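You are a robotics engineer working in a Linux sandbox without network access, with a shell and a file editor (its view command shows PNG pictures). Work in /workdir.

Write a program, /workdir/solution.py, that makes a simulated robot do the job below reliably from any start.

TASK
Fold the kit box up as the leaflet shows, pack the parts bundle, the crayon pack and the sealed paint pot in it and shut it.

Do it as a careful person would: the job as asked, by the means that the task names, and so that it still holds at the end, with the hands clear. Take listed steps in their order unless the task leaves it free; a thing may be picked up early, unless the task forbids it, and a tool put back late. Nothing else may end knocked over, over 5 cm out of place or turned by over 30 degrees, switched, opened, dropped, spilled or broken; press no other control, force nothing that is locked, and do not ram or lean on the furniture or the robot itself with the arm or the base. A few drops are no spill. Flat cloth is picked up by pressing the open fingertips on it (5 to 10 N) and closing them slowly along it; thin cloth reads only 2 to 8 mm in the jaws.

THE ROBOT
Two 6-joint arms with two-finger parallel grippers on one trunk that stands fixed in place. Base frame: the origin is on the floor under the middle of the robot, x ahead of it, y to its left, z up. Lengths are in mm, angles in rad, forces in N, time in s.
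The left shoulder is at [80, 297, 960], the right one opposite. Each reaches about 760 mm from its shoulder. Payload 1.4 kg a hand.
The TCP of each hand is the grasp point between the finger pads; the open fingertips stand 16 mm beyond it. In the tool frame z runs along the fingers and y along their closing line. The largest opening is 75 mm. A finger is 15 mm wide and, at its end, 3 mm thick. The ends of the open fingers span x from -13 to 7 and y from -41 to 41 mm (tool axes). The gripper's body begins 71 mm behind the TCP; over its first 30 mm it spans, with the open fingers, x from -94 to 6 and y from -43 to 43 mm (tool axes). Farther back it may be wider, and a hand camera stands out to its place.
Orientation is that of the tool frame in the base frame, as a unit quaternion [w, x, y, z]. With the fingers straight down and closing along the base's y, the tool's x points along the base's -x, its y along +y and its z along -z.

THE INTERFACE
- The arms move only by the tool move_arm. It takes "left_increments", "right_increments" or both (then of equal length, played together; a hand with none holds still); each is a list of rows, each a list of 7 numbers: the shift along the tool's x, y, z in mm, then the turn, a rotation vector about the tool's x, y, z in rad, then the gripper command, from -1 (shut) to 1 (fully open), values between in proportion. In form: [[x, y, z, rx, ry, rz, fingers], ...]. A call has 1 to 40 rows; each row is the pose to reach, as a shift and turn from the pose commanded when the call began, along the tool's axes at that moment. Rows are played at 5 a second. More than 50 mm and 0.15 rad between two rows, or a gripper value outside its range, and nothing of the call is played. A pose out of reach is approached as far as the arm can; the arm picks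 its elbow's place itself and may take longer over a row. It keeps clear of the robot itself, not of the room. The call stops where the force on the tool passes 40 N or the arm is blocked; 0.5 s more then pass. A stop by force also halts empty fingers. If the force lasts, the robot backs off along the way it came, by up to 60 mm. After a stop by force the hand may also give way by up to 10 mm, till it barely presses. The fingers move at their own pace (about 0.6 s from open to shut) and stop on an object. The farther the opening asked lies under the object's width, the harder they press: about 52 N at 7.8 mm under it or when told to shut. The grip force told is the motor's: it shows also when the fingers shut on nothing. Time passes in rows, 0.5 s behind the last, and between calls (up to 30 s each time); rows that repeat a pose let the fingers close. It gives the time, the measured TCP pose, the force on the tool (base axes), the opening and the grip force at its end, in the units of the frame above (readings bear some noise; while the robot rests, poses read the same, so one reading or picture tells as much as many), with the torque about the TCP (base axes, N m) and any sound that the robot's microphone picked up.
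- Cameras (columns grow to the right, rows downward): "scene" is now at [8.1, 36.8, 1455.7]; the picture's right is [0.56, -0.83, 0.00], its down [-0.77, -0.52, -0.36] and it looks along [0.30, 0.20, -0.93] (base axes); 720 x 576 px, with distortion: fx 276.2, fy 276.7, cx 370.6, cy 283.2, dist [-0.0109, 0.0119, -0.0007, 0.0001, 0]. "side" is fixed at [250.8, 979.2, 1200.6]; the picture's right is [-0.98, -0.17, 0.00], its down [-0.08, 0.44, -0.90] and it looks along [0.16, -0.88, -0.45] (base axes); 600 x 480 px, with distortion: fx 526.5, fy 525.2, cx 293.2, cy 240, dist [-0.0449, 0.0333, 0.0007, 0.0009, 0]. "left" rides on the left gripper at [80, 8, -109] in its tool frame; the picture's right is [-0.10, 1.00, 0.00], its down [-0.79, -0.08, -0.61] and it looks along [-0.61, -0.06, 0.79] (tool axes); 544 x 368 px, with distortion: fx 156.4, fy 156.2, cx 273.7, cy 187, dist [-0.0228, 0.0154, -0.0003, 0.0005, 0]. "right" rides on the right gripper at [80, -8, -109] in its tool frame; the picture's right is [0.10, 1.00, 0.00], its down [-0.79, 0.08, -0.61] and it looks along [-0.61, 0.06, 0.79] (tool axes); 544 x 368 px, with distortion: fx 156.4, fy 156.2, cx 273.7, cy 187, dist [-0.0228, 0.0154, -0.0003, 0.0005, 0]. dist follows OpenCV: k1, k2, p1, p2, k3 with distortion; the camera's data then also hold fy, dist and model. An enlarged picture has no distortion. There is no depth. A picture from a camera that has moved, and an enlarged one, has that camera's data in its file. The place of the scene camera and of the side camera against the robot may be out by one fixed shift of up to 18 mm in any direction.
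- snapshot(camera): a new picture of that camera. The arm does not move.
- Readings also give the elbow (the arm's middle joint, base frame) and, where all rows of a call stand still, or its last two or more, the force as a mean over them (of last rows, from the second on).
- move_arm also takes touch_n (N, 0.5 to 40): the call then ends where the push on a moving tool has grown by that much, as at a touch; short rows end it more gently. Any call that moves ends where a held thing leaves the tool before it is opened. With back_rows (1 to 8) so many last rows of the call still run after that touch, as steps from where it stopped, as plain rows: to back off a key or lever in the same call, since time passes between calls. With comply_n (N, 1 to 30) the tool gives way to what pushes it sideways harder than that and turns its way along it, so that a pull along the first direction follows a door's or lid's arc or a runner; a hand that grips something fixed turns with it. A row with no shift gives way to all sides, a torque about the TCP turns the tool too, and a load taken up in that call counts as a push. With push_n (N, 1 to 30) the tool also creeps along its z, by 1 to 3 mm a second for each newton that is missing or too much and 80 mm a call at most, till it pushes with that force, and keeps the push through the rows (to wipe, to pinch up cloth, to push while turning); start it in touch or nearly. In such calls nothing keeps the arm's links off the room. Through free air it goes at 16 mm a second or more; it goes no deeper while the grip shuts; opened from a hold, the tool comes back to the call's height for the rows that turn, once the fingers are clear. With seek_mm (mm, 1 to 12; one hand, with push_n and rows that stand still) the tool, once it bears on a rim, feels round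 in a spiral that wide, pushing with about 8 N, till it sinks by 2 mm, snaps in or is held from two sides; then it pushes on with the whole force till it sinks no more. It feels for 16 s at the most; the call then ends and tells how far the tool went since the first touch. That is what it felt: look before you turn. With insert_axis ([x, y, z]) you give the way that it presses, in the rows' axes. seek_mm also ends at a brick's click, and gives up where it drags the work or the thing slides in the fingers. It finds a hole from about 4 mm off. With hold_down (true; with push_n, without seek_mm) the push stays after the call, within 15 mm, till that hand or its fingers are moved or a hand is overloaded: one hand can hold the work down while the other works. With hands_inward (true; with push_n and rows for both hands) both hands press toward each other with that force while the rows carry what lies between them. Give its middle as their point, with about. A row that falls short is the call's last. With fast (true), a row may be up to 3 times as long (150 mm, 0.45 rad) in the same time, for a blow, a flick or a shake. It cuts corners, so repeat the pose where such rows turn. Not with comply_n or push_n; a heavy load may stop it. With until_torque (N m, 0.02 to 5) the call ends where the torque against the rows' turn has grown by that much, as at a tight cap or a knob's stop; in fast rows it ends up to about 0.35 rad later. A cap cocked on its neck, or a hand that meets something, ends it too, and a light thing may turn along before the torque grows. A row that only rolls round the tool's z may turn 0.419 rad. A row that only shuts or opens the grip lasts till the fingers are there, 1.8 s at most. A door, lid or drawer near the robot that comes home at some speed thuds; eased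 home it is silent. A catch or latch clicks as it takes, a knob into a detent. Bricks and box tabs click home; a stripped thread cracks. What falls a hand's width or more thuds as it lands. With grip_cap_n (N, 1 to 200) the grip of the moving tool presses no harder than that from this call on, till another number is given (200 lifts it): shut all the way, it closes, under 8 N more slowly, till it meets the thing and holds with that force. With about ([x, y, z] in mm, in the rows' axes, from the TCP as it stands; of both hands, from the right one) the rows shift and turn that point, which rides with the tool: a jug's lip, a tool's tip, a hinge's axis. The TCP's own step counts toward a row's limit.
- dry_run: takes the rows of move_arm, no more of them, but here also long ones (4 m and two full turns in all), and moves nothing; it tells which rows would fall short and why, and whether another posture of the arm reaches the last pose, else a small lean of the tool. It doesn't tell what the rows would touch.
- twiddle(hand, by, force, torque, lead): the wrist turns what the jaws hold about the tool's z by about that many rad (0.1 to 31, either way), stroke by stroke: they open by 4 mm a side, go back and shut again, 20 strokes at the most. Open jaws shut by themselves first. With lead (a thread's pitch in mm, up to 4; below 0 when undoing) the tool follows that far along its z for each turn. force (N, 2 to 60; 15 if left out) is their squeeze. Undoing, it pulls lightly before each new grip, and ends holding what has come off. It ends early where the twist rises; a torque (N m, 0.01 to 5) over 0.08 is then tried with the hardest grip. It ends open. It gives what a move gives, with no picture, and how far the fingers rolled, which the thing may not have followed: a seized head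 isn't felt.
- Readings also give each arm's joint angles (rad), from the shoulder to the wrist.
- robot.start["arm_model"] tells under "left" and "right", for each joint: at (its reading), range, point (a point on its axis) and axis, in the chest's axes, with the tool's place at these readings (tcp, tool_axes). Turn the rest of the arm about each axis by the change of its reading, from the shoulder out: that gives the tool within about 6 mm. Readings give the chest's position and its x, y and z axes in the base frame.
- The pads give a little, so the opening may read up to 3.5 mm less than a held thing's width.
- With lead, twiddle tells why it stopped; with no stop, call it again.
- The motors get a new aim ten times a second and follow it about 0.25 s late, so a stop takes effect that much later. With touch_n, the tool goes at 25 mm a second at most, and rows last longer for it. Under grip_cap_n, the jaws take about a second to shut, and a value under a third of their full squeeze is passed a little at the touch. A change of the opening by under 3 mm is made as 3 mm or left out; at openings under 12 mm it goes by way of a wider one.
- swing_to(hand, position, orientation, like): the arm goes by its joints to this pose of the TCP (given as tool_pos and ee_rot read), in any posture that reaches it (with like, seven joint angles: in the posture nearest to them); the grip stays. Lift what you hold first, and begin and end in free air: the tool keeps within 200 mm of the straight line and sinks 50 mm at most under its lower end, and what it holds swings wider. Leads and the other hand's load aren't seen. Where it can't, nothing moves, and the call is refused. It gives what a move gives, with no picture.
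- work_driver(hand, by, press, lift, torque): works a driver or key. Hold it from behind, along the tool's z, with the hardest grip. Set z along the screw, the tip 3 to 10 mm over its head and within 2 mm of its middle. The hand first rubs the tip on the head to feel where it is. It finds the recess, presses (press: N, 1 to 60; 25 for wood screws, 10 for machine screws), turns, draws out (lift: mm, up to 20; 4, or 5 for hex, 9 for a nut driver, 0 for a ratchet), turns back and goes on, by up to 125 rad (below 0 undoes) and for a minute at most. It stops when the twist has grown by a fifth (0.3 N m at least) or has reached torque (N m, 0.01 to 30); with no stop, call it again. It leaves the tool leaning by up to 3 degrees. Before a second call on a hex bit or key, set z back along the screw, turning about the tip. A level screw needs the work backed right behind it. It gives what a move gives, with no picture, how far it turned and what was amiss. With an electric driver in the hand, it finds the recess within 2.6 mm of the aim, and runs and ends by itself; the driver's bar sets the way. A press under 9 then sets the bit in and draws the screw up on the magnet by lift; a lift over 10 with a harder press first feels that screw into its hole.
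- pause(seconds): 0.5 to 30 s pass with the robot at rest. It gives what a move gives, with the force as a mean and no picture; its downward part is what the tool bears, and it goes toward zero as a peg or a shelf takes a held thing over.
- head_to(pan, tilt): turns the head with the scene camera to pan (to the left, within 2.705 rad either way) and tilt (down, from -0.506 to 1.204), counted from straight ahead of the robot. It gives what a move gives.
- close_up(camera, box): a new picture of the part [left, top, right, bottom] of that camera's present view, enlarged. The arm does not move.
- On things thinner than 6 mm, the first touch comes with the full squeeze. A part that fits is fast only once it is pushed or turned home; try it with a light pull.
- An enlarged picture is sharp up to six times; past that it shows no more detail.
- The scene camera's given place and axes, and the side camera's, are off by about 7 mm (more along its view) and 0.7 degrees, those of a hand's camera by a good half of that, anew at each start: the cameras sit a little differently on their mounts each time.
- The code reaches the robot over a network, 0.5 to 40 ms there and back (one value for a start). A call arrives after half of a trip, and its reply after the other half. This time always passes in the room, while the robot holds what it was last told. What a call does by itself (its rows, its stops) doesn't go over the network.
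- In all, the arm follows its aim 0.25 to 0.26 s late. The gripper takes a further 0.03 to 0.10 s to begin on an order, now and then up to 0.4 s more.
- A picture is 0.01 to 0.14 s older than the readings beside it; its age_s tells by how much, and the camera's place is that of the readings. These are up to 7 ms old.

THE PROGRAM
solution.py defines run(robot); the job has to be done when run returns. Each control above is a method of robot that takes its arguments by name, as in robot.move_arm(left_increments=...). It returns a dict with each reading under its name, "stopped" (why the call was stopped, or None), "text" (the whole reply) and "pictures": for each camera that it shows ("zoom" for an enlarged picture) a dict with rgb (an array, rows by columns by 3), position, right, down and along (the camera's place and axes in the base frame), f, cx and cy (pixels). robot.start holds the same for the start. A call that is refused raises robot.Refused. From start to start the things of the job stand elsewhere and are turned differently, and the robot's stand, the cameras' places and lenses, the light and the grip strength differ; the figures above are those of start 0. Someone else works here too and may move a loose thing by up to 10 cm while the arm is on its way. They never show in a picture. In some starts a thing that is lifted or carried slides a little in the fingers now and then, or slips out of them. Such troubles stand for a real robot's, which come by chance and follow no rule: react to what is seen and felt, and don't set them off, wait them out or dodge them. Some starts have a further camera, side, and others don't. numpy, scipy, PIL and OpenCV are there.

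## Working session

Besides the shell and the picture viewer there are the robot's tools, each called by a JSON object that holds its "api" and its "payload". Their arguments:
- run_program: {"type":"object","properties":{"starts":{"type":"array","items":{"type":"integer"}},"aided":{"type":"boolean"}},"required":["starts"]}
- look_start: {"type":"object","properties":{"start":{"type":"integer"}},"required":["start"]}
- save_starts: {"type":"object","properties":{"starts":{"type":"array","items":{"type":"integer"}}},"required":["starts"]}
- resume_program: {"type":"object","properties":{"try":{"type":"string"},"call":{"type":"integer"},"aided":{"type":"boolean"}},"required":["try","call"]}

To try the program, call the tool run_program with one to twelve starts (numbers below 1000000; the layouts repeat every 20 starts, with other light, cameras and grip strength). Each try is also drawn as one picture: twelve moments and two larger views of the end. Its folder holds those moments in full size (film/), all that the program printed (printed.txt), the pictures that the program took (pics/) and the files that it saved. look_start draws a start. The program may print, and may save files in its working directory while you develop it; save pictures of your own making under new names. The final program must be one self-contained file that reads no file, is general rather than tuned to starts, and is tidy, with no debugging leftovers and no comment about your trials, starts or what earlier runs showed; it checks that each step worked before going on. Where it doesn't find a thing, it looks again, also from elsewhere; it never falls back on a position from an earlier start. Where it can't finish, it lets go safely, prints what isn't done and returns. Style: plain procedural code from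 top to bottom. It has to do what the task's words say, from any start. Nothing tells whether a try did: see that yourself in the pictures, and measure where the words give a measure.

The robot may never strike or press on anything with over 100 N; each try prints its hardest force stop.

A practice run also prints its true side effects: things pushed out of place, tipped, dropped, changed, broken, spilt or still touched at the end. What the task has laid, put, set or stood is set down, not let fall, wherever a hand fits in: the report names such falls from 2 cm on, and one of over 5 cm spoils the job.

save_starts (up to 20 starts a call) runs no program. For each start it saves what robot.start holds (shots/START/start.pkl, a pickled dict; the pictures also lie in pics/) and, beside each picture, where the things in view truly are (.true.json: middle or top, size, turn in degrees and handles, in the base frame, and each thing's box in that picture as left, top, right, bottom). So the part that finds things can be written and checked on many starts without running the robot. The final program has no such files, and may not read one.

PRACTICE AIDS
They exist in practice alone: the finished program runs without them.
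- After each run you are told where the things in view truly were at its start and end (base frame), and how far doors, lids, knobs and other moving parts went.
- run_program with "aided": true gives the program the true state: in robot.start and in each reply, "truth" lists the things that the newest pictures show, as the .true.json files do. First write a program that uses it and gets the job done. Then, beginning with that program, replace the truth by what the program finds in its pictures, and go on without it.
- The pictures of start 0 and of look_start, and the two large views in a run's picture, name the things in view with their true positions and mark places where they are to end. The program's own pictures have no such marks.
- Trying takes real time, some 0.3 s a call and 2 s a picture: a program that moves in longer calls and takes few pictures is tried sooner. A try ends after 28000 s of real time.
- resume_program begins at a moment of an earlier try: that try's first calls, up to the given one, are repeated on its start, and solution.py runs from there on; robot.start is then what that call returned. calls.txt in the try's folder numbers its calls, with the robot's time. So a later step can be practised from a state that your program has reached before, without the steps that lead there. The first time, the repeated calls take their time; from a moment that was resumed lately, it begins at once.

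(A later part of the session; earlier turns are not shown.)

```bash
cd /workdir && cat core.py
```

```text
import re

import numpy as np
import cv2
from scipy.ndimage import map_coordinates
from scipy.optimize import least_squares, minimize
from scipy.spatial.transform import Rotation

HANDS = ("left", "right")
X, Y, Z = np.eye(3)

# The arm: lengths in mm, joint limits, and how its soft joints behave.
SIGN = {"left": -1, "right": 1}
BASE = {"left": np.array([60.0, 300, 960]), "right": np.array([60.0, -300, 960])}
LOW = np.array([-2.583, -1.536, 0.035, -1.536, 0.035, -2.059])
HIGH = np.array([3.019, 2.059, 3.054, 1.536, 3.107, 2.059])
UPPER, FORE, BEND, WRIST, TCP_X, TCP_Z = 264.0, 252.25, 0.2402, 74.0, 44.1, 166.4
STIFF = np.array([80.0, 80, 80, 10, 10, 10])
TIP = np.array([0.0, 0, 16])

S = {}


class Stuck(Exception):
    """A step could not be done."""


def unit(v):
    return np.asarray(v, float) / np.linalg.norm(v)


def rot(v):
    return Rotation.from_rotvec(v).as_matrix()


def rotvec(R):
    return Rotation.from_matrix(R).as_rotvec()


def heading(deg):
    return np.array([np.cos(np.radians(deg)), np.sin(np.radians(deg)), 0])


def axes(camera, lean=0.0, toward=0.0):
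    """Tool axes: fingers down, camera on the side `camera`, the hand leaning toward `toward` (degrees)."""
    x = heading(camera)
    return rot(np.radians(lean) * heading(toward + 90)) @ np.column_stack([x, np.cross(-Z, x), -Z])


def chain(hand, q):
    """TCP, tool axes, and a point and the axis of each joint."""
    s = SIGN[hand]
    out = heading(np.degrees(s * q[0]))
    side = np.cross(Z, out)
    pitch = q[1] + q[2] + q[3]
    upper, fore, wrist, x0 = (np.sin(a) * out + np.cos(a) * Z
                              for a in (q[1], q[1] + q[2] - BEND, pitch, pitch + np.pi / 2))
    points = BASE[hand] + np.cumsum([0 * Z, 20 * out, UPPER * upper, FORE * fore, WRIST * wrist, 0 * Z], axis=0)
    z = np.sin(q[4]) * wrist + s * np.cos(q[4]) * side
    x = np.cos(q[5]) * x0 + s * np.sin(q[5]) * np.cross(z, x0)
    R = np.column_stack([x, np.cross(z, x), z])
    return points[4] + TCP_X * x + TCP_Z * z, R, points, np.array([s * Z, side, side, side, s * x0, s * z])


def solve(hand, p, R):
    """Joint angles for a pose, and the room left to the nearest limit (below 0: out of reach)."""
    s = SIGN[hand]
    x, z = R[:, 0], R[:, 2]
    w = p - TCP_X * x - TCP_Z * z - BASE[hand]
    swing = np.arctan2(w[1], w[0])
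    out = heading(np.degrees(swing))
    pitch = np.arctan2(z @ out, z[2]) % (2 * np.pi)
    yaw = np.arcsin(np.clip(z[1] * out[0] - z[0] * out[1], -1, 1))
    x0 = np.cos(pitch) * out - np.sin(pitch) * Z
    roll = np.arctan2(x @ np.cross(z, x0), x @ x0)
    a, b = w @ out - 20 - WRIST * np.sin(pitch), w[2] - WRIST * np.cos(pitch)
    span = np.hypot(a, b)
    elbow = np.arccos(np.clip((span ** 2 - UPPER ** 2 - FORE ** 2) / (2 * UPPER * FORE), -1, 0.98))
    shoulder = np.arctan2(a, b) - np.arctan2(FORE * np.sin(elbow), UPPER + FORE * np.cos(elbow))
    q = np.array([s * swing, shoulder, elbow + BEND, pitch - shoulder - elbow - BEND, np.pi / 2 - s * yaw, s * roll])
    motor = q - S["offset"][hand]
    return q, min((motor - LOW).min(), (HIGH - motor).min(), (UPPER + FORE - 8 - span) / 100)


def drag(q):
    """How far each joint trails its aim, and how far it sags."""
    out = np.clip(q[1], 0, 0.95)
    return (np.radians([0.26, 0.55 + 0.65 * out, 0.55, 0.65, 0.46, 0.4]),
            np.radians([0, 0.45 * out ** 2, 0.13, 0, 0, 0]))


def read_joints(hand):
    return np.delete(S["reply"][hand + "_joint angles"], 2)


def true_joints(hand):
    return read_joints(hand) + S["offset"][hand]


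def to_base(p, R):
    RB, tB = S["box"]
    return tB + RB @ p, RB @ R


def to_box(p, R):
    RB, tB = S["box"]
    return RB.T @ (p - tB), RB.T @ R


def where(hand, point=TIP):
    """Where a point of the tool is, in the box's frame."""
    p, R = to_box(*chain(hand, true_joints(hand))[:2])
    return p + R @ point - S["nudge"][hand]


def anchor(hand):
    """Give the arm an absolute aim at the place where it is, so that later steps are known exactly."""
    q = np.clip(read_joints(hand), LOW + 0.02, HIGH - 0.02)
    p, R = chain(hand, q)[:2]
    S["reply"] = S["robot"].swing_to(hand=hand, position=p.tolist(),
                                     orientation=np.roll(Rotation.from_matrix(R).as_quat(), 1).tolist())
    S["aim"][hand] = q
    S["goal"][hand] = q + S["offset"][hand]
    S["load"][hand] = np.zeros(6)
    S["lead"][hand] = np.zeros(6)


def bridged(hand, rows):
    """The rows, with more put in between where a step would be too long."""
    last, result = S["aim"][hand], []
    for aim, opening in rows:
        (p0, R0), (p1, R1) = chain(hand, last)[:2], chain(hand, aim)[:2]
        parts = int(max(np.linalg.norm(p1 - p0) / 42, np.linalg.norm(rotvec(R0.T @ R1)) / 0.135)) + 1
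        result += [(last + (aim - last) * k / parts, opening) for k in range(1, parts + 1)]
        last = aim
    return result


def send(aims, **options):
    """Play lists of (motor angles, opening), one list for each hand that moves."""
    S["let go"] = False
    while any(aims.values()):
        aims = {hand: bridged(hand, rows) for hand, rows in aims.items() if rows}
        count, call = min(40, max(map(len, aims.values()))), {}
        for hand, rows in aims.items():
            rows = (rows + rows[-1:] * count)[:count]
            p0, R0 = chain(hand, S["aim"][hand])[:2]
            call[hand + "_increments"] = []
            for q, opening in rows:
                p, R = chain(hand, q)[:2]
                call[hand + "_increments"].append([*(R0.T @ (p - p0)).tolist(), *rotvec(R0.T @ R).tolist(),
                                                   float(np.clip(opening / 37.5 - 1, -1, 1))])
            S["aim"][hand], S["opening"][hand] = rows[-1]
        reply = S["reply"] = S["robot"].move_arm(**call, **options)
        if "sound" in reply["text"] or "click" in reply["text"]: print("   SOUND", [l for l in reply["text"].split("\n") if "sound" in l or "click" in l], [k for k in reply if "sound" in k])
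        stopped, short = reply["stopped"], [hand for hand in aims if hand + " hand out of reach" in reply["text"]]
        if stopped or short:
            print("   !", stopped, [l for l in reply["text"].split("\n") if "out of reach" in l])
            meant = {key: dict(S[key]) for key in ("goal", "load", "lead")}
            for hand in (aims if stopped else short):
                anchor(hand)
            if short or "left the tool" not in stopped:
                raise Stuck(stopped or "out of reach")
            S.update(meant, **{"let go": True})
            count = min([count] + [int(row) for row in re.findall(r"row (\d+)", stopped)])
            aims = {hand: rows + rows[-1:] for hand, rows in aims.items()}
        aims = {hand: rows[count:] for hand, rows in aims.items()}


def motor_rows(hand, goals):
    """Motor aims for (true angles, torques, opening): each joint is led by its drag and by its load."""
    rows = []
    for q, load, opening in goals:
        band, sag = drag(q)
        S["lead"][hand] = np.clip(S["lead"][hand] + 6 * (q - S["goal"][hand]), -band, band)
        S["goal"][hand], S["load"][hand] = q, load
        aim = np.clip(q - S["offset"][hand] + S["lead"][hand] - sag + load / STIFF, LOW + 0.01, HIGH - 0.01)
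        aim[2] = max(aim[2], BEND + 0.15)
        rows.append((aim, opening))
    return rows


def pose_joints(hand, p, R, point=TIP):
    return solve(hand, *to_base(np.asarray(p, float) + S["nudge"][hand] - R @ point, R))


def step(p, R=None, opening=None, point=TIP, push=(0, 0, 0), pace=25.0, wait=0):
    """One leg of a path: that point of the tool goes straight to p (box frame), pushing with `push` N."""
    return dict(p=np.asarray(p, float), R=R, opening=opening, point=np.asarray(point, float),
                push=np.asarray(push, float), pace=pace, wait=wait)


def path_goals(hand, legs):
    goals = []
    q, load0, opening0 = S["goal"][hand], S["load"][hand], S["opening"][hand]
    for leg in legs:
        p0, R0 = to_box(*chain(hand, q)[:2])
        p0 = p0 + R0 @ leg["point"] - S["nudge"][hand]
        R1 = R0 if leg["R"] is None else leg["R"]
        opening = opening0 if leg["opening"] is None else leg["opening"]
        q1, room = pose_joints(hand, leg["p"], R1, leg["point"])
        if room < -0.03:
            raise Stuck(f"the {hand} hand can't reach {leg['p'].round()} {q1.round(2)}")
        tcp, R, points, spins = chain(hand, q1)
        load = np.cross(spins, tcp + R @ leg["point"] - points) @ (S["box"][0] @ leg["push"]) / 1000
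        bent = chain(hand, q1 + load / STIFF)
        load /= max(1, np.linalg.norm(bent[0] - tcp) / 122, np.linalg.norm(rotvec(R.T @ bent[1])) / 0.39)
        turn = rotvec(R0.T @ R1)
        span = max(np.linalg.norm(leg["p"] - p0), 200 * np.linalg.norm(turn), 100 * np.abs((load - load0) / STIFF).max())
        count = max(1, int(np.ceil(span / leg["pace"])))
        for k in range(1, count + 1):
            s = k / count
            q = pose_joints(hand, p0 + (leg["p"] - p0) * s, R0 @ rot(turn * s), leg["point"])[0]
            goals.append((q, load0 + (load - load0) * s, opening))
        goals += goals[-1:] * leg["wait"]
        load0, opening0 = load, opening
    return goals


def follow(hand, *legs, **options):
    return send({hand: motor_rows(hand, path_goals(hand, legs))}, **options)


def move(hand, p, R=None, opening=None, point=TIP, push=(0, 0, 0), pace=25.0, wait=0, **options):
    return follow(hand, step(p, R, opening, point, push, pace, wait), **options)


def swing(hand, q, opening=None):
    """Go to these true joint angles, joint by joint."""
    q0 = S["goal"][hand]
    opening = S["opening"][hand] if opening is None else opening
    count = int(np.abs((q - q0) * [1.6, 1.4, 1.2, 1, 1, 1]).max() / 0.12) + 1
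    return send({hand: motor_rows(hand, [(q0 + (q - q0) * k / count, np.zeros(6), opening)
                                         for k in range(1, count + 1)])})


def settle(hand, within=0.8):
    """In free air: lead each joint on until the tool is where it was sent."""
    for _ in range(3):
        miss = S["goal"][hand] - true_joints(hand)
        (p0, R0), (p1, R1) = chain(hand, S["goal"][hand])[:2], chain(hand, true_joints(hand))[:2]
        if np.linalg.norm(p1 - p0) < within and np.linalg.norm(rotvec(R0.T @ R1)) < within / 120:
            break
        band, sag = drag(S["goal"][hand])
        lag = S["aim"][hand] + sag - read_joints(hand)
        lead = np.where(miss * lag > 0, np.maximum(np.abs(lag), 0.8 * band), 0.9 * band) * np.sign(miss)
        lead = np.where(np.abs(miss) < 0.0013, 0.5 * lag, lead)
        S["lead"][hand] = np.clip(lead, -1.6 * band, 1.6 * band)
        aim = np.clip(S["goal"][hand] - S["offset"][hand] + S["lead"][hand] - sag, LOW + 0.01, HIGH - 0.01)
        send({hand: [(aim, S["opening"][hand])] * 2})


def wake(robot):
    S.update(robot=robot, reply=robot.start, aim={}, goal={}, load={}, lead={}, eye={},
             offset={hand: np.zeros(6) for hand in HANDS}, nudge={hand: np.zeros(3) for hand in HANDS},
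             opening={hand: 75.0 for hand in HANDS}, box=(np.eye(3), np.zeros(3)))
    for hand in HANDS:
        anchor(hand)
```

```bash
cd /workdir && cat see.py dev.py
```

```text
from core import *

# The kit box in its own frame (u across, v toward the lid), measured flat: each panel's parent, a point
# of its hinge, the heading in which it lies from that hinge, and its outline.
CARD = 2.7


def mirrored(outline):
    return [(-u, v) for u, v in outline[::-1]]


def both(outline):
    return outline + mirrored(outline)


PANELS = {
    "base": (None, (0, 0), 0, both([(94.3, -81.5), (94.3, 81.5)])),
    "front wall": ("base", (0, -81.5), -90, both([(95.4, -118.7), (95.4, -87), (94.3, -81.5)])),
    "wall top": ("front wall", (0, -118.7), -90, both([(91, -125.4), (91.4, -118.7)])),
    "inner wall": ("wall top", (0, -125.4), -90,
                   both([(34.3, -160), (36, -162.8), (67.9, -162.8), (69.3, -160), (88.5, -160), (91, -125.4)])),
    "back wall": ("base", (0, 81.5), 90, both([(94.3, 81.5), (94.3, 118.5)])),
    "lid": ("back wall", (0, 118.5), 90, both([(90.3, 118.5), (90.3, 271.8)])),
    "flap": ("lid", (0, 271.8), 90, both([(84.8, 271.8), (73.4, 301.4)])),
}
for name, parent, (u, v), lies, outline in (
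        ("side", "base", (94, 0), 0, [(94, -79), (131.2, -79), (131.2, 79), (94, 79)]),
        ("front ear", "side", (113, -78.1), -90, [(97.4, -78.1), (97.4, -125.2), (119, -125.2), (129.4, -105.4), (129.4, -78.1)]),
        ("back ear", "side", (113, 78.1), 90, [(129.4, 78.1), (129.4, 103.1), (119, 123), (97.7, 123), (97.7, 78.1)]),
        ("wing", "lid", (89.4, 195), 0,
         [(89.4, 125.3), (99, 128.9), (109.5, 140.3), (118.9, 157.5), (118.9, 254.5), (89.4, 266.1)])):
    PANELS["right " + name] = (parent.replace("side", "right side"), (u, v), lies, outline)
    PANELS["left " + name] = (parent.replace("side", "left side"), (-u, v), 180 - lies, mirrored(outline))


def tray_pose(tilt, rise=0):
    """Rotation and shift of the tray, tipped back by `tilt`, with the back wall rising by `rise` from the lid (degrees)."""
    R, wall = rot(-np.radians(tilt) * X), rot(-np.radians(rise) * X)
    return R, [0, 118.5, CARD / 2] - 37 * wall @ Y - R @ [0, 81.5, CARD / 2]


def panel_pose(name, angles):
    """Rotation and shift that take a panel from the flat blank to where these hinge angles (degrees) put it."""
    parent, (u, v), lies, _ = PANELS[name]
    if parent is None:
        return tray_pose(angles.get("tilt", 0), max(0, angles.get("tilt", 0) - max(0, angles.get("back wall", 0))))
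    R0, t0 = panel_pose(parent, angles)
    R, hinge = rot(np.radians(angles.get(name, 0)) * heading(lies - 90)), np.array([u, v, CARD / 2])
    return R0 @ R, t0 + R0 @ (hinge - R @ hinge)


def project(cam, points):
    d = np.asarray(points, float) - cam["position"]
    depth = np.maximum(d @ cam["along"], 1.0)
    x, y = d @ cam["right"] / depth, d @ cam["down"] / depth
    k1, k2, p1, p2, k3 = cam.get("dist", np.zeros(5))
    r2 = np.minimum(x * x + y * y, 6.0)
    k = 1 + r2 * (k1 + r2 * (k2 + r2 * k3))
    x, y = x * k + 2 * p1 * x * y + p2 * (r2 + 2 * x * x), y * k + 2 * p2 * x * y + p1 * (r2 + 2 * y * y)
    return np.stack([cam["cx"] + cam["f"] * x, cam["cy"] + cam.get("fy", cam["f"]) * y], axis=-1)


def carried(cam, R, t):
    """The camera's data after the rigid motion x -> R x + t."""
    return dict(cam, position=R @ cam["position"] + t, **{k: R @ cam[k] for k in ("right", "down", "along")})


def hand_picture(hand, box=None):
    """A picture of the hand's camera, with the camera's data in the tool's frame."""
    robot = S["robot"]
    cam = robot.close_up(camera=hand, box=box)["pictures"]["zoom"] if box else robot.snapshot(camera=hand)["pictures"][hand]
    p, R = chain(hand, read_joints(hand))[:2]
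    cam = carried(cam, R.T, -R.T @ p)
    return dict(cam, position=S["eye"].get(hand, cam["position"]))


def in_box_frame(hand, cam):
    p, R = to_box(*chain(hand, true_joints(hand))[:2])
    return carried(cam, R, p)


def find_eye(hand):
    """Place the hand's camera against the fingers, from the open fingertips seen over the card."""
    cam = hand_picture(hand, [194, 122, 354, 230])
    half = S["reply"][hand + "_width"] / 2 + 0.85
    tips, seen = np.array([[5, -half, 16], [5, half, 16]]), []
    along, across = np.meshgrid(np.arange(-18, 16, 0.125), np.arange(-16, 16, 0.125), indexing="ij")
    for tip in tips:
        at = project(cam, tip)
        up = unit(at - project(cam, tip + [0, np.sign(tip[1]) * 1.5, -15])) * cam["f"] / 145
        side = np.array([-up[1], up[0]])
        grid = at + along[..., None] * up + across[..., None] * side
        patch = map_coordinates(cam["rgb"][..., 0].astype(np.float32), [grid[..., 1], grid[..., 0]], order=1)
        patch = cv2.GaussianBlur(patch, (0, 0), 1.5)
        dark = (patch < np.percentile(patch, [3, 70]).mean()).astype(np.uint8)
        count, labels = cv2.connectedComponents(cv2.morphologyEx(dark, cv2.MORPH_OPEN, np.ones((9, 9))))
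        finger = labels == 1 + np.argmax(np.bincount(labels[:16].ravel(), minlength=count + 1)[1:])
        top = np.nonzero(finger.any(axis=1))[0].max(initial=12)
        middle = np.nonzero(finger[top - 10:top - 4])[1].mean()
        seen.append(at + along[top, 0] * up + (middle * 0.125 - 16) * side)
    fit = least_squares(lambda d: (project(cam, tips - d) - seen).ravel(), np.zeros(3))
    if np.abs(fit.fun).max() * 145 / cam["f"] < 1.2 and np.abs(fit.x).max() < 16:
        S["eye"][hand] = cam["position"] + fit.x
    return fit.x


def silhouette(cam, angles):
    """Points on the box's outline as this camera sees it: their panels, flat places and edge directions."""
    mask = np.zeros(cam["rgb"].shape[:2], np.uint8)
    names, places, ways = [], [], []
    for name, (_, _, _, outline) in PANELS.items():
        R, t = panel_pose(name, angles)
        face = CARD if (R.T @ (cam["position"] - t))[2] > 0 else 0.0
        corners = np.array([(u, v, face) for u, v in outline])
        ring = []
        for a, b in zip(corners, np.roll(corners, -1, axis=0)):
            length = np.linalg.norm(b - a)
            ring += list(np.linspace(a, b, int(length / 20) + 2))
            for s in np.linspace(3, length - 3, int(length / 6)) if length > 12 else []:
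                names.append(name), places.append(a + (b - a) * s / length), ways.append((b - a) / length)
        cv2.fillPoly(mask, [np.clip(project(cam, np.array(ring) @ R.T + t), -4000, 4000).round().astype(np.int32)], 1)
    names, places, ways = np.array(names), np.array(places), np.array(ways)
    points = folded(names, places, angles)
    at = project(cam, points)
    way = project(cam, folded(names, places + ways, angles)) - at
    normal = way[:, ::-1] * [1, -1] / np.maximum(np.linalg.norm(way, axis=1, keepdims=True), 1e-6)
    reach = 2 + 3 * cam["f"] / np.linalg.norm(points - cam["position"], axis=1, keepdims=True)
    ahead, behind = (map_coordinates(mask, (at + s * reach * normal).T[::-1], order=0, cval=1) for s in (1, -1))
    keep = (ahead != behind) & ((points - cam["position"]) @ cam["along"] > 30)
    return names[keep], places[keep], (ways * np.where(ahead, -1, 1)[:, None])[keep]


def folded(names, places, angles):
    points = np.empty_like(places)
    for name in set(names):
        R, t = panel_pose(name, angles)
        points[names == name] = places[names == name] @ R.T + t
    return points


def fit_box(cam, angles, free=(), tilt=0.004, reaches=(24, 12, 6, 3, 2)):
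    """Fit the box's outline to the edges of the card in a picture.

    Gives the box's turn and shift, its hinge angles, and how many outline points lie on an edge."""
    picture = cv2.GaussianBlur(cam["rgb"].astype(np.float32), (0, 0), 0.7)
    brown = picture[..., 0] - picture[..., 2]
    x = np.zeros(6 + len(free))
    spread = np.array([40, 40, 150 * tilt, tilt, tilt, 0.2] + [0.3] * len(free))

    def state(x):
        R = rot(x[3:6])
        return carried(cam, R.T, -R.T @ x[:3]), {**angles, **{n: angles.get(n, 0) + np.degrees(a) for n, a in zip(free, x[6:])}}

    def pixels(x, places):
        view, now = state(x)
        return project(view, folded(names, places, now))

    for reach in reaches:
        view, now = state(x)
        names, places, ways = silhouette(view, now)
        if len(names) < 8:
            return rot(x[3:6]), x[:3], now, 0
        at = pixels(x, places)
        way = pixels(x, places + ways) - at
        normal = way[:, ::-1] * [1, -1] / np.linalg.norm(way, axis=1, keepdims=True)
        scale = cam["f"] / ((folded(names, places, now) - view["position"]) @ view["along"])
        half = max(3, int(reach * np.median(scale)))
        steps = np.arange(-half - 2, half + 2.1, 0.5)
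        profile = map_coordinates(brown, (at[:, None] + normal[:, None] * steps[:, None]).T[::-1], order=1, cval=np.nan).T
        drop, steps = np.nan_to_num(profile[:, :-4] - profile[:, 4:]), steps[2:-2]
        best = np.clip(np.argmax(drop * (1 - 0.3 * np.abs(steps) / half), axis=1), 1, len(steps) - 2)
        before, peak, after = (drop[np.arange(len(best)), best + k] for k in (-1, 0, 1))
        fine = np.clip(0.25 * (before - after) / np.minimum(before - 2 * peak + after, -1e-6), -0.5, 0.5)
        edge = at + normal * (steps[best] + fine)[:, None]
        for _ in range(4):
            at = pixels(x, places)
            miss = ((edge - at) * normal).sum(axis=1)
            slope = np.array([((pixels(x + d, places) - at) * normal).sum(axis=1) * 1e4 for d in np.eye(len(x)) * 1e-4]).T
            weight = (peak > 22) / (1 + (miss / (scale * max(0.6, reach / 3))) ** 2) ** 2 / max(1.0, reach / 3) ** 2
            stiff = np.diag(spread ** -2.0)
            x = x + np.linalg.solve(slope.T @ (slope * weight[:, None]) + stiff, slope.T @ (weight * miss) - stiff @ x)
    good = (peak > 22) & (np.abs(miss) < np.maximum(scale, 0.8))
    S["seen"] = {name: int(good[names == name].sum()) for name in PANELS}
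    return rot(x[3:6]), x[:3], state(x)[1], int(good.sum())


def shift_box(R, t):
    RB, tB = S["box"]
    S["box"] = (RB @ rot(Z * rotvec(R)[2]), tB + RB @ (t * [1, 1, 0]))


def look(hand, free=()):
    """Bring the box's place, and these hinge angles, up to date from the hand's camera."""
    cam = S["cam"] = in_box_frame(hand, hand_picture(hand))
    R, t, angles, count = fit_box(cam, S["angle"], free)
    S["fit"] = (R, t, angles)
    if count >= 25:
        shift_box(R, t)
        S["angle"] = angles
    return count


def fit_arms(looks, box):
    """The joints' offsets and the box's place that explain where the cameras saw the tools."""
    def misses(x):
        RB, rows = rot(Z * x[3]) @ box[0], []
        for hand, q, p, R in looks:
            p1, R1 = chain(hand, q + x[4:].reshape(2, 6)[HANDS.index(hand)])[:2]
            rows += [p1 - box[1] - x[:3] - RB @ p, 150 * rotvec(R1 @ (RB @ R).T)]
        return np.concatenate(rows + [x[:4] / [10, 10, 3, 0.03], x[4:] / np.tile([0.025, 0.03, 0.03, 0.04, 0.04, 0.06], 2)])

    fit = least_squares(misses, np.zeros(16), loss="soft_l1", f_scale=2.0)
    S["box"] = (rot(Z * fit.x[3]) @ box[0], box[1] + fit.x[:3])
    for hand, offset in zip(HANDS, fit.x[4:].reshape(2, 6)):
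        S["goal"][hand] = S["goal"][hand] + offset - S["offset"][hand]
        S["offset"][hand] = offset
    return fit.fun[:-16].reshape(-1, 6)


def toward_shoulder(hand, p):
    """Heading (degrees) and distance from a point of the box's frame to the arm's base."""
    d = to_box(BASE[hand], np.eye(3))[0] - p
    return np.degrees(np.arctan2(d[1], d[0])), np.hypot(d[0], d[1])


def park(hand):
    swing(hand, np.array([-0.8 if hand == "left" else -0.5, 0, 1.7, 1.3, 1.57, 0]))


def calibrate():
    """Both hands look at the flat blank from several postures."""
    box, looks = S["box"], []
    views = {"right": (((0, 0, 45), 0, 0, 0), ((-40, 40, 50), -50, 10, 60), ((0, -40, 45), 50, 10, -60)),
             "left": (((0, 0, 45), 0, 0, 0), ((-50, -20, 45), 60, 22, 150), ((40, -30, 45), -60, 22, -90),
                      ((0, 30, 50), -10, 25, 0))}
    park("left")
    for hand in ("right", "left"):
        for k, (p, turn, lean, way) in enumerate(views[hand]):
            back, far = toward_shoulder(hand, p)
            R = rot(np.radians(lean) * heading(back + way + 90)) @ axes(back + turn, np.clip((far - 420) / 4, 0, 45), back)
            if k == 0:
                swing(hand, pose_joints(hand, np.add(p, [0, 0, 60]), R)[0], 75)
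            move(hand, p, R, 75, wait=1)
            if hand not in S["eye"]:
                print("eye", hand, find_eye(hand))
            cam = hand_picture(hand)
            Rb, tb, _, count = fit_box(in_box_frame(hand, cam), {}, tilt=0.05, reaches=(32, 20, 12, 6, 3, 2))
            if count >= 50:
                tcp, tool = to_box(*chain(hand, true_joints(hand))[:2])
                looks.append((hand, read_joints(hand), Rb.T @ (tcp - tb), Rb.T @ tool))
                misses = fit_arms(looks, box)
            print("  look", hand, count, tb, np.degrees(rotvec(Rb)))
        move(hand, np.add(p, [0, 0, 50]), R)
        if hand == "right":
            park(hand)
    print("cal", misses.std().round(2), S["box"][1] - box[1], np.degrees(S["offset"]["left"]), np.degrees(S["offset"]["right"]))
import pickle,sys,glob
from see import *
T=CARD
np.set_printoptions(precision=1,suppress=True,linewidth=170)
def truth(r=None): return {t['name'].replace('kit box ',''):t for t in (r or S['reply']).get('truth',[])}
SH={'left side':'LS','right side':'RS','left front ear':'LFE','right front ear':'RFE','front wall':'FW','wall top':'WT','inner wall':'IW','left back ear':'LBE','right back ear':'RBE','back wall':'BW','lid':'LID','left lid wing':'LW','right lid wing':'RW','lid flap':'FL','flap':'FL','left wing':'LW','right wing':'RW'}
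def angles():
    t=truth(); b=t.get('kit box')
    la=S.setdefault('la',{}); ch=[k for k in SH if k in t and abs(t[k]['now']-la.get(k,0))>1.5]
    la.update({k:t[k]['now'] for k in ch})
    s=' '.join(f"{SH[k]}={t[k]['now']:.0f}" for k in ch)
    if b:
        k=(b['centre'],b['yaw'],b['tilt'])
        if k!=S.get('lastb'): s+=" box %d,%d,%d %d t%s"%(*k[0],k[1],k[2])
        S['lastb']=k
    return s
class Count:
    def __init__(s,robot,n=0): s.robot=robot; s.n=n; s.start=robot.start; s.Refused=robot.Refused
    def __getattr__(s,k):
        f=getattr(s.robot,k)
        def g(**kw):
            s.n+=1; return f(**kw)
        return g
def keep(name='state'):
    S['n']=S['robot'].n; print('KEEP',name,'call',S['n']); pickle.dump({k:v for k,v in S.items() if k not in('robot',)},open(name+'.pkl','wb'))
def restore(robot,f):
    a,b=f.split('/'); S.update(pickle.load(open(glob.glob(f'/workdir/runs/{a}_*/{b}.pkl')[0],'rb'))); S['robot']=Count(robot,S['n'])
def say(h,tag='',point=TIP):
    r=S['reply']; R=to_box(*chain(h,true_joints(h))[:2])[1]
    print(tag,h[0],where(h,point),'lean',np.degrees(np.arcsin(-R[:2,2])).round(0),'F',(S['box'][0].T@r[h+'_wrist_force']).round(0),'w%.1f g%.0f'%(r[h+'_width'],r[h+'_grip_force']),angles(),*[l for l in r['text'].split('\n') if any(w in l for w in ('sound','hear','click','thud','crack'))])
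def pic(p=(0,0,20),half=110,cam='side'):
    c=S['cams'][cam]; u,v=project(c,to_base(np.array(p,float),np.eye(3))[0]); H,W=c['rgb'].shape[:2]
    hv=half*H/W; u=np.clip(u,half,W-half); v=np.clip(v,hv,H-hv)
    return S['robot'].close_up(camera=cam,box=[int(u-half),int(v-hv),int(u+half),int(v+hv)])['pictures']['zoom']
def rest(): S['reply']=S['robot'].pause(seconds=0.5)
def begin(robot):
    wake(Count(robot)); S['angle']={}; S['cams']=robot.start['pictures']
    b=truth(robot.start)['kit box']; S['box']=(rot([0,0,np.radians(b['yaw'])]),np.array([*b['centre'][:2],740.]))
def tbox(t=None):
    "true box pose, from the pivots and middles of the parts"
    t=t or truth(); b=t['kit box']; return rot([0,0,np.radians(b['yaw'])]),np.array([*b['centre'][:2],740.])
def retruth(old=None):
    R1,t1=tbox(); R0,t0=S.get('tb') or old
    RB,tB=S['box']; S['box']=(R1@R0.T@RB,tB+t1-t0); S['tb']=(R1,t1)

def overlay(name=None):
    cam=S['cam']; R,t,ang=S['fit']; view=carried(cam,R.T,-R.T@t); k=2
    im=cv2.resize(cam['rgb'][...,::-1].copy(),None,fx=k,fy=k)
    n,p,w=silhouette(view,ang)
    for q in project(view,folded(n,p,ang)): cv2.circle(im,tuple(((q+.5)*k*16-8).astype(int).tolist()),16,(0,255,0),-1,cv2.LINE_AA,4)
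    S['ov']=S.get('ov',0)+1; cv2.imwrite(f"ov{S['ov']:02d}.png",im)
def tlook(h,free=(),ov=False):
    tr=truth(); full={k.replace('lid wing','wing').replace('lid flap','flap'):v['now'] for k,v in tr.items() if 'now' in v}
    S.setdefault('ta',{}).update(full); prior=dict(S['angle']); S['angle']=dict(S['ta'],tilt=prior.get('tilt',0)); box=S['box']
    n=look(h,free); R,t,ang=S['fit']
    pickle.dump(dict(cam=S['cam'],prior=prior,free=free,true=dict(S['ta']),fit=(R,t),box=box,hand=h,tb=tr.get('kit box')),open(f"look{S['robot'].n:03d}.pkl",'wb'))
    print('  look',n,t,'%.1f'%np.degrees(rotvec(R)[2]),' '.join(f'{SH[k]}={ang[k]:.0f}' for k in free))
    if ov: overlay()
```

```bash
cd /workdir && cat job.py
```

```text
from dev import *


def inner_tip(side, width):
    return (0, side * (width / 2 + 1.6), 16)


def outer_pad(side, width):
    return (0, -side * width / 2, 16)


def best_side(hand, poses):
    """Of the two ways round for the tool, the one that leaves the joints most room. poses(side): (p, R, point)."""
    return max((1, -1), key=lambda side: min(min(pose_joints(hand, *pose)[1] for pose in poses(side)), 0.5)
               - 0.02 * np.abs(pose_joints(hand, *poses(side)[0])[0] - S["goal"][hand]).max())


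def eased(hand, p, R, point=TIP):
    """These axes, leaned toward the shoulder as far as it takes to reach p."""
    leans = [rot(np.radians(a) * heading(toward_shoulder(hand, p)[0] + 90)) @ R for a in range(0, 60, 4)]
    return next((R for R in leans if pose_joints(hand, p, R, point)[1] > 0.04), R)


def lift(hand, height=75):
    here = where(hand)
    if here[2] < height - 10:
        here[2] = height
        move(hand, here, eased(hand, here, to_box(*chain(hand, S["goal"][hand])[:2])[1]), pace=40)


def travel(hand, p, R, opening, point=TIP, height=75):
    """Up, over at that height, and down to p."""
    lift(hand, height)
    anchor(hand)
    above = np.array([p[0], p[1], max(p[2], height)])
    swing(hand, pose_joints(hand, above, eased(hand, above, R, point), point)[0], opening)
    move(hand, p, R, opening, point, pace=25)


def pin(hand, spot, R, opening, point, force=20):
    """Set one fingertip down on the card and press."""
    move(hand, spot + 5 * Z, R, opening, point, pace=12)
    settle(hand)
    follow(hand, step(spot - 2 * Z, R, opening, point, pace=3), step(spot, R, opening, point, (0, 0, -force), pace=4))


def width(hand):
    return S["reply"][hand + "_width"]


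def crease(hand, hinge, inward, length, side, leans=(24, 36), inside=5, squeeze=20, hold=0):
    """With one fingertip on the card beside a hinge, the other lifts the edge beyond it."""
    R = lambda lean: axes(inward + 90 * side, lean, inward)
    tip = lambda w=None: inner_tip(side, width(hand) if w is None else w)
    down = (0, 0, -27)
    spot, span = hinge + inside * heading(inward), length + inside - 3.2
    pin(hand, spot, R(-3.3), span + 7, tip(span + 7), 27)
    follow(hand, *[step(spot, None, span + k, tip(span + max(k, 0)), down, wait=2 * (k == -9)) for k in (3.7, 0.4, -3, -9)],
           grip_cap_n=squeeze)
    for lean in leans:
        move(hand, spot, R(lean), span - 9, tip(), down, pace=12, wait=hold * (lean == leans[-1]))
    say(hand, str(lean), tip())
    follow(hand, step(spot, None, None, tip(), pace=10), step(spot + 16 * Z, None, None, tip(), pace=8)); say(hand, "up", tip())


def scoop(hand, hinge, inward, length, side, most):
    """Take a slightly raised panel by its rim, and fold it over to that angle."""
    n = heading(inward)
    R = lambda lean: axes(inward + 90 * side, lean, inward)
    foot, w = hinge * [1, 1, 0], length + 7
    move(hand, foot - (length + 3) * n + 22 * Z, R(-6), w, outer_pad(side, w), pace=20)
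    move(hand, foot - (length + 3) * n + 6 * Z, R(-6), w, outer_pad(side, w), pace=10)
    settle(hand)
    move(hand, foot - (length + 1) * n, R(-6), w, outer_pad(side, w), pace=3, wait=1)
    follow(hand, step(foot - (length - 4) * n + 1 * Z, R(-6), 26, outer_pad(side, 26), pace=4, wait=2),
           step(foot - (length - 9) * n + 7 * Z, R(-6), 14, outer_pad(side, 14), pace=4, wait=2), grip_cap_n=200)
    rim = lambda angle: foot + 1.35 * Z + (length - 12) * (np.sin(np.radians(angle)) * Z - np.cos(np.radians(angle)) * n)
    follow(hand, step(foot - 10 * n + (length - 19) * Z, R(-4), 0, pace=7), step(rim(85), R(-4), 0, pace=7, wait=1)); say(hand, "pinch")
    follow(hand, *[step(rim(angle), R(angle - 90), 0, pace=20) for angle in (105, most)], step(rim(most), wait=4)); say(hand, "over")
    follow(hand, *[step(rim(angle), R(angle - 90), 0, pace=25) for angle in (105, 80)], step(rim(80), None, 44, wait=2),
           step(rim(80) + 32 * Z, None, 44)); say(hand, "off")


def overbend(hand, hinge, inward, length, side, most):
    """One fingertip holds the card down while the other lays a standing panel far over, so that it springs back to upright."""
    gap, poses = length + 5.5, []
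    for angle in (45, 65, 80, 95, 110, 122, 134, (134 + most) / 2, most):
        lean = np.interp(angle, [60, 80, 95, 110, 125, 145, 168], [0, 12, 24, 31, 35, 34, 21])
        closing, along, face = (heading(d)[:2] for d in (180 - lean, 180 - angle, 270 - angle))
        corner = CARD / 2 * face - [gap, CARD / 2 + 3.3 * np.sin(np.radians(lean))]
        w = (corner + length * along) @ closing if angle - 90 <= lean else corner @ face / (closing @ face)
        poses.append((axes(inward + 90 * side, lean, inward), w, inner_tip(side, w)))
    spot, down = hinge + (gap + 1.6) * heading(inward), (0, 0, -27)
    pin(hand, spot, *poses[0], 27); say(hand, "pin", poses[0][2])
    for k in (1, 4, 7):
        follow(hand, *[step(spot, *pose, down, pace=15) for pose in poses[k:k + 3]], grip_cap_n=200); say(hand, "bend", poses[min(k + 2, 8)][2])
    follow(hand, step(spot, *poses[-1], down, wait=25), *[step(spot, *poses[k], down) for k in (6, 4, 2, 1)],
           step(spot, *poses[1], pace=15)); say(hand, "eased")
    return poses


def fold_up(hand, name, most):
    _, (u, v), lies, outline = PANELS[name]
    hinge, inward = np.array([u, v, CARD]), lies + 180
    length = max(np.subtract(outline, (u, v)) @ heading(lies)[:2])
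    side = best_side(hand, lambda side: [(hinge + z * Z, axes(inward + 90 * side, lean, inward), TIP)
                                         for z, lean in ((0, -6), (20, 40))])
    travel(hand, hinge + 55 * Z, axes(inward + 90 * side), length + 9, inner_tip(side, length + 9))
    tlook(hand, ["lid"])
    crease(hand, hinge, inward, length, side)
    scoop(hand, hinge, inward, length, side, 118)
    S["angle"][name] = 60
    tlook(hand, ["lid", name])
    overbend(hand, hinge, inward, length, side, most)
    lift(hand)
    S["angle"][name] = 88
    tlook(hand, ["lid", name])


EAR_PATHS = {  # From the wall's corner, inward and outward: the pinned tip, the lean, and the other tip's way and tilt.
    "front": ((55, 12), 5, ((-21, 12, 0), (-14, 20, 0), (-7, 28, 0), (1, 33, 0), (9, 35, 0), (15, 35, 0), (21, 33, 0), (26, 29, 0),
                            (28, 24, 0), (28, 18, 0), (26, 12, 0), (21, 2, 0), (18, -5, 0))),
    "back": ((55, -3), 7, ((-16, 22, 20), (-7, 30, 26), (2, 35, 30), (10, 36, 30), (17, 34, 30), (24, 30, 30), (29, 23, 30),
                           (31, 14, 27), (29, 4, 20), (26, -6, 10), (22, -15, 3), (18, -22, 0), (15.5, -25, 0)))}


def fold_ear(hand, which, end):
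    """One fingertip holds the card down while the other goes round the ear's hinge."""
    flip = np.array([1 if which == "left" else -1, 1 if end == "back" else -1])
    pivot, lean, path = EAR_PATHS[end]
    spot, poses = np.array([*(flip * (np.array([-94, 78.1]) + pivot)), CARD]), []
    for x, y, tilt in path:
        d = flip * np.subtract(pivot, (x, y))
        way, w = np.degrees(np.arctan2(d[1], d[0])), np.hypot(*d) / np.cos(np.radians(lean)) - 1.6
        poses.append((axes(way + 90 * flip[0], lean, way) @ rot(-np.radians(tilt) * Y), w,
                      np.add(inner_tip(flip[0], w), [min(tilt, 6), 0, 0])))
    travel(hand, spot + 50 * Z, *poses[0])
    tlook(hand, [which + " side"])
    pin(hand, spot, *poses[0], 16); say(hand, "pin", poses[0][2])
    for k in (1, 4, 7, 10):
        follow(hand, *[step(spot, *pose, (0, 0, -16), pace=15) for pose in poses[k:k + 3]], grip_cap_n=200); say(hand, "sweep", poses[k + 2][2])
    follow(hand, step(spot, *poses[-1], (0, 0, -16), wait=25), *[step(spot, *pose, (0, 0, -16), pace=25) for pose in poses[11:6:-1]],
           step(spot, *poses[7], pace=15), step(spot + 50 * Z, *poses[7], pace=15)); say(hand, "off")
    S["angle"][f"{which} {end} ear"] = 80
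    tlook(hand, [which + " side", f"{which} {end} ear"])


def hold_base(spot):
    """The left hand keeps the box from sliding."""
    back = toward_shoulder("left", spot)[0]
    R = axes(back, 15, back)
    travel("left", spot + 25 * Z, R, 0)
    pin("left", spot, R, 0, (6, 0, 16), 27); say("left", "hold")


def facing(lean, aside, turn=0):
    """The right hand's axes at the front wall: closing across it, leaning out by `lean` and to the left by `aside`."""
    return rot(np.radians(turn) * Z) @ rot(np.radians(lean) * X) @ axes(180, aside, 180)


def front_lean(poses=((-25, -126, 110, 10), (-25, -94, 55, 5), (-25, -75, 10, 0))):
    return next((a for a in range(10, 45, 3) if min(pose_joints("right", p, facing(lean, a))[1] for *p, lean in poses) > 0.12), 45)


def together(legs, **options):
    """Both hands follow their legs, row for row."""
    return send({hand: motor_rows(hand, path_goals(hand, legs[hand])) for hand in legs}, **options)


def tipped(tilt, push=(0, 0, 0), pace=25.0, out=18):
    """The left hand's leg that tips the box, held by its right side, about the lid's hinge."""
    R, pivot = rot(-np.radians(tilt) * X), np.array([0, 121.0, 0])
    lean = rot(np.radians(out) * Y)
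    return step(pivot + R @ ([94, 54, 1] + lean @ (10 * Z) - pivot), R @ lean @ axes(90, 22, 90), 0, push=push, pace=pace)


def hold_side():
    hand, p, R = "left", tipped(0)["p"], tipped(0)["R"]
    travel(hand, p - 58 * R[:, 2], R, 40)
    tlook(hand, ["right side"])
    follow(hand, step(p + 5 * Z, R, 40, pace=15), step(p, R, 30, pace=5), step(p, R, 0, wait=3), grip_cap_n=200); say(hand, "side")


def raise_front(u=-25.0):
    """The left hand tips the box and lowers it again past the right hand's fingers."""
    hand, aside = "right", front_lean()
    R = lambda lean: facing(lean, aside)
    nose = (6, 3.3, 16)
    follow("left", *[tipped(t) for t in (8, 16, 24, 32)]); say("left", "tipped")
    pic((0, -40, 60), 150)
    travel(hand, np.array([u, -150, 190.0]), R(10), 0, nose, 190)
    follow(hand, step([u, -140, 108], R(10), 0, nose), step([u, -126, 108], R(10), 0, nose)); say(hand, "beside", nose)
    pic((0, -40, 60), 150)
    keep("tipped")
    path = np.array([(32, -126, 108, 10), (24, -120, 104, 10), (16, -115, 92, 10), (8, -106, 76, 8), (0, -94, 55, 5)])
    for a, b in zip(path, path[1:]):
        rows = np.linspace(a, b, 4)[1:]
        together({"left": [tipped(t, (0, -2, 0), pace=99) for t, _, _, _ in rows],
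                  hand: [step([u, v, z], R(lean), 0, nose, (0, 2, 2), pace=99) for _, v, z, lean in rows]}); say(hand, "lower", nose)
    follow("left", tipped(0, (0, -2, -8))); say("left", "down")
    pic((0, -40, 40), 130)
    keep("raised")


def guide(hand, legs, lag, within=3.5, tries=2, shift=lambda: 0, tag="guide"):
    """Follow the legs against a load: the aim is led on by what the hand has fallen short. Gives that lead."""
    for leg in legs:
        for _ in range(tries):
            follow(hand, dict(leg, p=leg["p"] + shift() + lag))
            miss = leg["p"] + shift() - where(hand, leg["point"])
            lag = np.clip(lag + 0.8 * miss, -30, 30)
            say(hand, f"{tag} {miss.round()}", leg["point"])
            if np.linalg.norm(miss) < within:
                break
    return lag


def roll_over(u=-25.0):
    hand, aside = "right", front_lean()
    R = facing(0, aside)
    nose = lambda w: (6, w / 2 + 3.3, 16)
    leg = lambda v, z, w, push=(0, 0, 0), **more: step([u, v, z], R, w, nose(w), push, pace=7, **more)
    arc = lambda a, force: leg(-82.5 + 30 * np.sin(np.radians(a)), 39 + 30 * np.cos(np.radians(a)), 40,
                               force * np.array([0, np.cos(np.radians(a + 15)), -np.sin(np.radians(a + 15))]))
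    follow("left", tipped(0, (0, -4, -12), out=-1)); say("left", "upright")
    lag = guide(hand, [arc(0, 3), arc(20, 6.5), arc(36, 7.5)], np.zeros(3), tries=2, tag="over")
    lag = guide(hand, [leg(-65, 53, 40, (0, 4, -11)), leg(-65, 45, 40, (0, 3, -15)), leg(-65, 39, 40, (0, 2, -18), wait=3)], lag, tries=3, tag="top")
    pic((0, -80, 30), 110)
    keep("over")
    lag[2] = 0
    lag = guide(hand, [leg(-56, 38, 38, (0, 1, -9))], lag, tag="out")
    lag[1] = 0
    guide(hand, [leg(-55, 28, 34, (0, -1, -8)), leg(-57, 18, 27, (0, 0, -7)), leg(-59, 11, 22, (0, 0, -5))], lag, tag="die")
    pic((0, -80, 30), 110)
    keep("die")
    follow(hand, *[step([u, -78, 9], R, w, (6, 0, 16), (0, 0, -8), pace=4, wait=1) for w in (18, 14, 10)], grip_cap_n=200); say(hand, "closed", (6, 0, 16))
    move(hand, [u, -78, 9], R, 0, (6, 0, 16), (0, 0, -8), wait=3); say(hand, "squeeze", (6, 0, 16))
    pic((0, -80, 30), 110)


def by_wall(grip, tilt, rise=0, shift=(0, 0), push=0, opening=0, **more):
    """The left hand's leg that puts the tray, held by its right side, into that pose."""
    v, lean = grip
    R, t = tray_pose(tilt, rise)
    return step(R @ [94, v, 14] + t + [*shift, 0], R @ axes(90, lean, 90), opening, push=(0, 0, -push), **more)


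def raise_back(grip=(-20, -10), shift=(0, -110)):
    hand = "left"
    leg = lambda: by_wall(grip, 0)
    travel(hand, leg()["p"] - 38 * leg()["R"][:, 2], leg()["R"], 40, height=52)
    tlook(hand, ["back wall"])
    p, R = leg()["p"], leg()["R"]
    follow(hand, step(p - 6 * R[:, 2], R, 40, pace=15), step(p, R, 30, pace=5), step(p, R, 0, wait=3), grip_cap_n=200); say(hand, "wall")
    follow(hand, by_wall(grip, 14, 12), by_wall(grip, 28, 22, (0, -30)), by_wall(grip, 30, 24, shift)); say(hand, "slid")
    shift_box(np.eye(3), np.array([*shift, 0]))
    follow(hand, *[by_wall(grip, tilt, rise, push=push, pace=18) for tilt, rise, push in ((45, 15, 4), (60, 4, 7), (78, 0, 9), (93, 0, 9))]); say(hand, "tipped")
    follow(hand, by_wall(grip, 93, push=9, wait=25), by_wall(grip, 70, push=3), *[by_wall(grip, tilt) for tilt in (48, 26)]); say(hand, "back")
    leg = by_wall(grip, 26, opening=40, wait=3)
    follow(hand, leg, dict(leg, p=leg["p"] - 38 * leg["R"][:, 2], wait=0)); say(hand, "left")
    S["angle"].update({"back wall": 43, "lid": 9})


def survey(free):
    """The left hand looks at the box from above its left side."""
    travel("left", np.array([-10, 70, 190.0]), axes(180, 15, 180), 50, height=190)
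    tlook("left", free, True)


def on_panel(name, angle, p, R, back=0, tilt=0, **more):
    """The leg that brings the fingertips to p, R of the flat blank, as the panel stands at that angle."""
    RP, tP = panel_pose(name, {**S["angle"], name: angle, "tilt": tilt})
    return step(RP @ (p - back * R[:, 2]) + tP, RP @ R, **more)


def fold_wing(which, most=166):
    hand, name, out = "left", which + " wing", 1 if which == "right" else -1
    p = np.array([out * 114, 246, CARD / 2])
    R = rot(-out * np.radians(12) * Z) @ np.column_stack([-out * X, -out * Z, -Y])
    at = lambda angle, **more: on_panel(name, angle, p, R, **more)
    leg = at(0, back=45)
    travel(hand, leg["p"], leg["R"], 40, height=190); say(hand, "above")
    follow(hand, at(0, back=6, pace=15), at(0, opening=24, pace=6), at(0, opening=0, wait=3), grip_cap_n=200); say(hand, "pinch")
    pic((0, 130, 90), 130)
    for angles in ((20, 40, 60), (80, 100, 120), (135, 150, most)):
        follow(hand, *[at(angle) for angle in angles]); say(hand, f"roll {angles[-1]}")
    pic((0, 130, 90), 130)
    follow(hand, at(most, wait=25), *[at(angle) for angle in (145, 128, 110, 94)], at(94, opening=22, wait=2), at(94, back=50)); say(hand, "off")
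    S["angle"][name] = 88


def fold_flap(side=1):
    hand, flat = "left", S["angle"]["back wall"] + S["angle"]["lid"]
    p, R = np.array([0, 284, CARD / 2]), np.column_stack([side * X, side * Z, -Y])
    at = lambda angle, part=0, **more: on_panel("flap", angle, p, R, tilt=part * flat, **more)
    leg = at(0, back=40)
    travel(hand, leg["p"], leg["R"], 40, height=190); say(hand, "above")
    follow(hand, at(0, back=6, pace=15), at(0, opening=24, pace=6), at(0, opening=0, wait=3), grip_cap_n=200); say(hand, "pinch")
    follow(hand, at(10, 0.3), at(30, 0.6), at(55, 0.85), at(75, 1), at(90, 1)); say(hand, f"laid {at(90, 1)['p']}")
    follow(hand, at(115, 1, wait=10), at(90, 1), at(66, 1), *[at(62, part) for part in (0.75, 0.5, 0.25, 0.05)],
           at(62, opening=30, wait=2), at(62, back=40)); say(hand, "off")
    S["angle"]["flap"] = 60


def on_lid(total, radius):
    """A point of the lid's outside, when back wall and lid together stand at that angle."""
    wall = min(total - 10, 90)
    R, t = panel_pose("lid", {"back wall": wall, "lid": total - wall})
    return R @ [0, 118.5 + radius, 0] + t


def over_hinge(total, push, **more):
    """The left hand's leg that has one fingertip on the lid and the other behind the back wall."""
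    spot, lean = on_lid(total, 58), np.interp(total, [158, 180], [28, 24])
    w = (84 - spot[1]) / np.cos(np.radians(lean)) - 3.3
    return step(spot, axes(180, lean, 90), w, (0, -w / 2 - 3.3, 16), push, **more)


def shut():
    start, aside = S["angle"]["back wall"] + S["angle"]["lid"], front_lean([(0, -100, 45, 25), (0, -84, 22, 25)])
    R, nose = facing(25, aside), (6, 3.3, 16)
    travel("right", np.array([0, -100, 45.0]), R, 0, nose)
    follow("right", step([0, -92, 22], R, 0, nose, pace=10), step([0, -84, 22], R, 0, nose, pace=5)); say("right", "stop", nose)
    hand, face, tip = "left", (0, -43.4, -4), (0, -40.8, 16)
    R = lambda lean: axes(180, lean, 90)
    travel(hand, on_lid(start, 154.6) + [0, 16, 0], R(-8), 75, face, height=200); say(hand, "behind", face)
    follow(hand, *[step(on_lid(total, 154.6), R(-8), 75, face, pace=14) for total in (start, 60, 75, 90, 102)]); say(hand, f"push {on_lid(102, 154.6)}", face)
    pic((0, 30, 70), 150)
    for path in (((112, 110, 0), (120, 80, 8), (128, 60, 15)), ((140, 58, 20), (150, 58, 24), (158, 58, 26))):
        follow(hand, *[step(on_lid(total, radius), R(lean), 75, tip, (0, -1, -1), pace=10) for total, radius, lean in path]); say(hand, f"slide {on_lid(*path[-1][:2])}", tip)
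    pic((0, 0, 50), 130)
    keep("ajar")
    tuck()


def tuck():
    hand, aside, nose = "left", front_lean([(0, -100, 58, 9), (0, -62, 46, 9), (0, -102, 30, 20)]), (6, 3.3, 16)
    front, rear = lambda: where(hand, (0, -width(hand) / 2 - 3.3, 16)), lambda: where(hand, (0, width(hand) / 2, 16))
    shift = lambda: (rear() - [0, 82.85, 0]) * Y
    lower = guide(hand, [over_hinge(158, (0, -1, -2), pace=5)], np.zeros(3), 4, 3, tag="ajar")
    R = facing(9, aside)
    leg = lambda v, z, push=0: step([0, v, z], R, 0, nose, (0, push, 0), pace=6)
    follow("right", step([0, -104, 30], facing(20, aside), 0, nose), leg(-104, 60))
    lag = guide("right", [leg(-86, 58, 1), leg(-74, 50, 3)], np.zeros(3), 3, 1, shift, "near")
    for v in (-64, -60, -56):
        lag = guide("right", [leg(v, 47, 6)], lag, 3.5, 2, shift, "tuck"); print(front(), rear())
        pic((0, -30, 50), 110)
        guide(hand, [over_hinge(176, (0, -4, -11), pace=3, wait=3)], lower, 3, 2, tag="down")
        pic((0, -30, 50), 110)
        if front()[2] < 46:
            break
        guide(hand, [over_hinge(160, (0, -1, -2), pace=3)], lower, 4, 2, tag="again")
    follow("right", step([0, -100, 50], R, 0, nose)); say("right", "away")
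    guide(hand, [over_hinge(182, (0, -2, -14), pace=3, wait=10)], lower, 3, 2, tag="home")
    pic((0, -30, 50), 110)
    keep("home")
    leg = over_hinge(181, (0, 0, -4))
    follow(hand, dict(leg, opening=75, point=np.array([0, -40.8, 16]), wait=2))
    move(hand, where(hand) + [0, 90, 130], pace=15); say(hand, "off")
    S["reply"] = S["robot"].pause(seconds=10); say(hand, "later")
    pic((0, -30, 50), 110)
```

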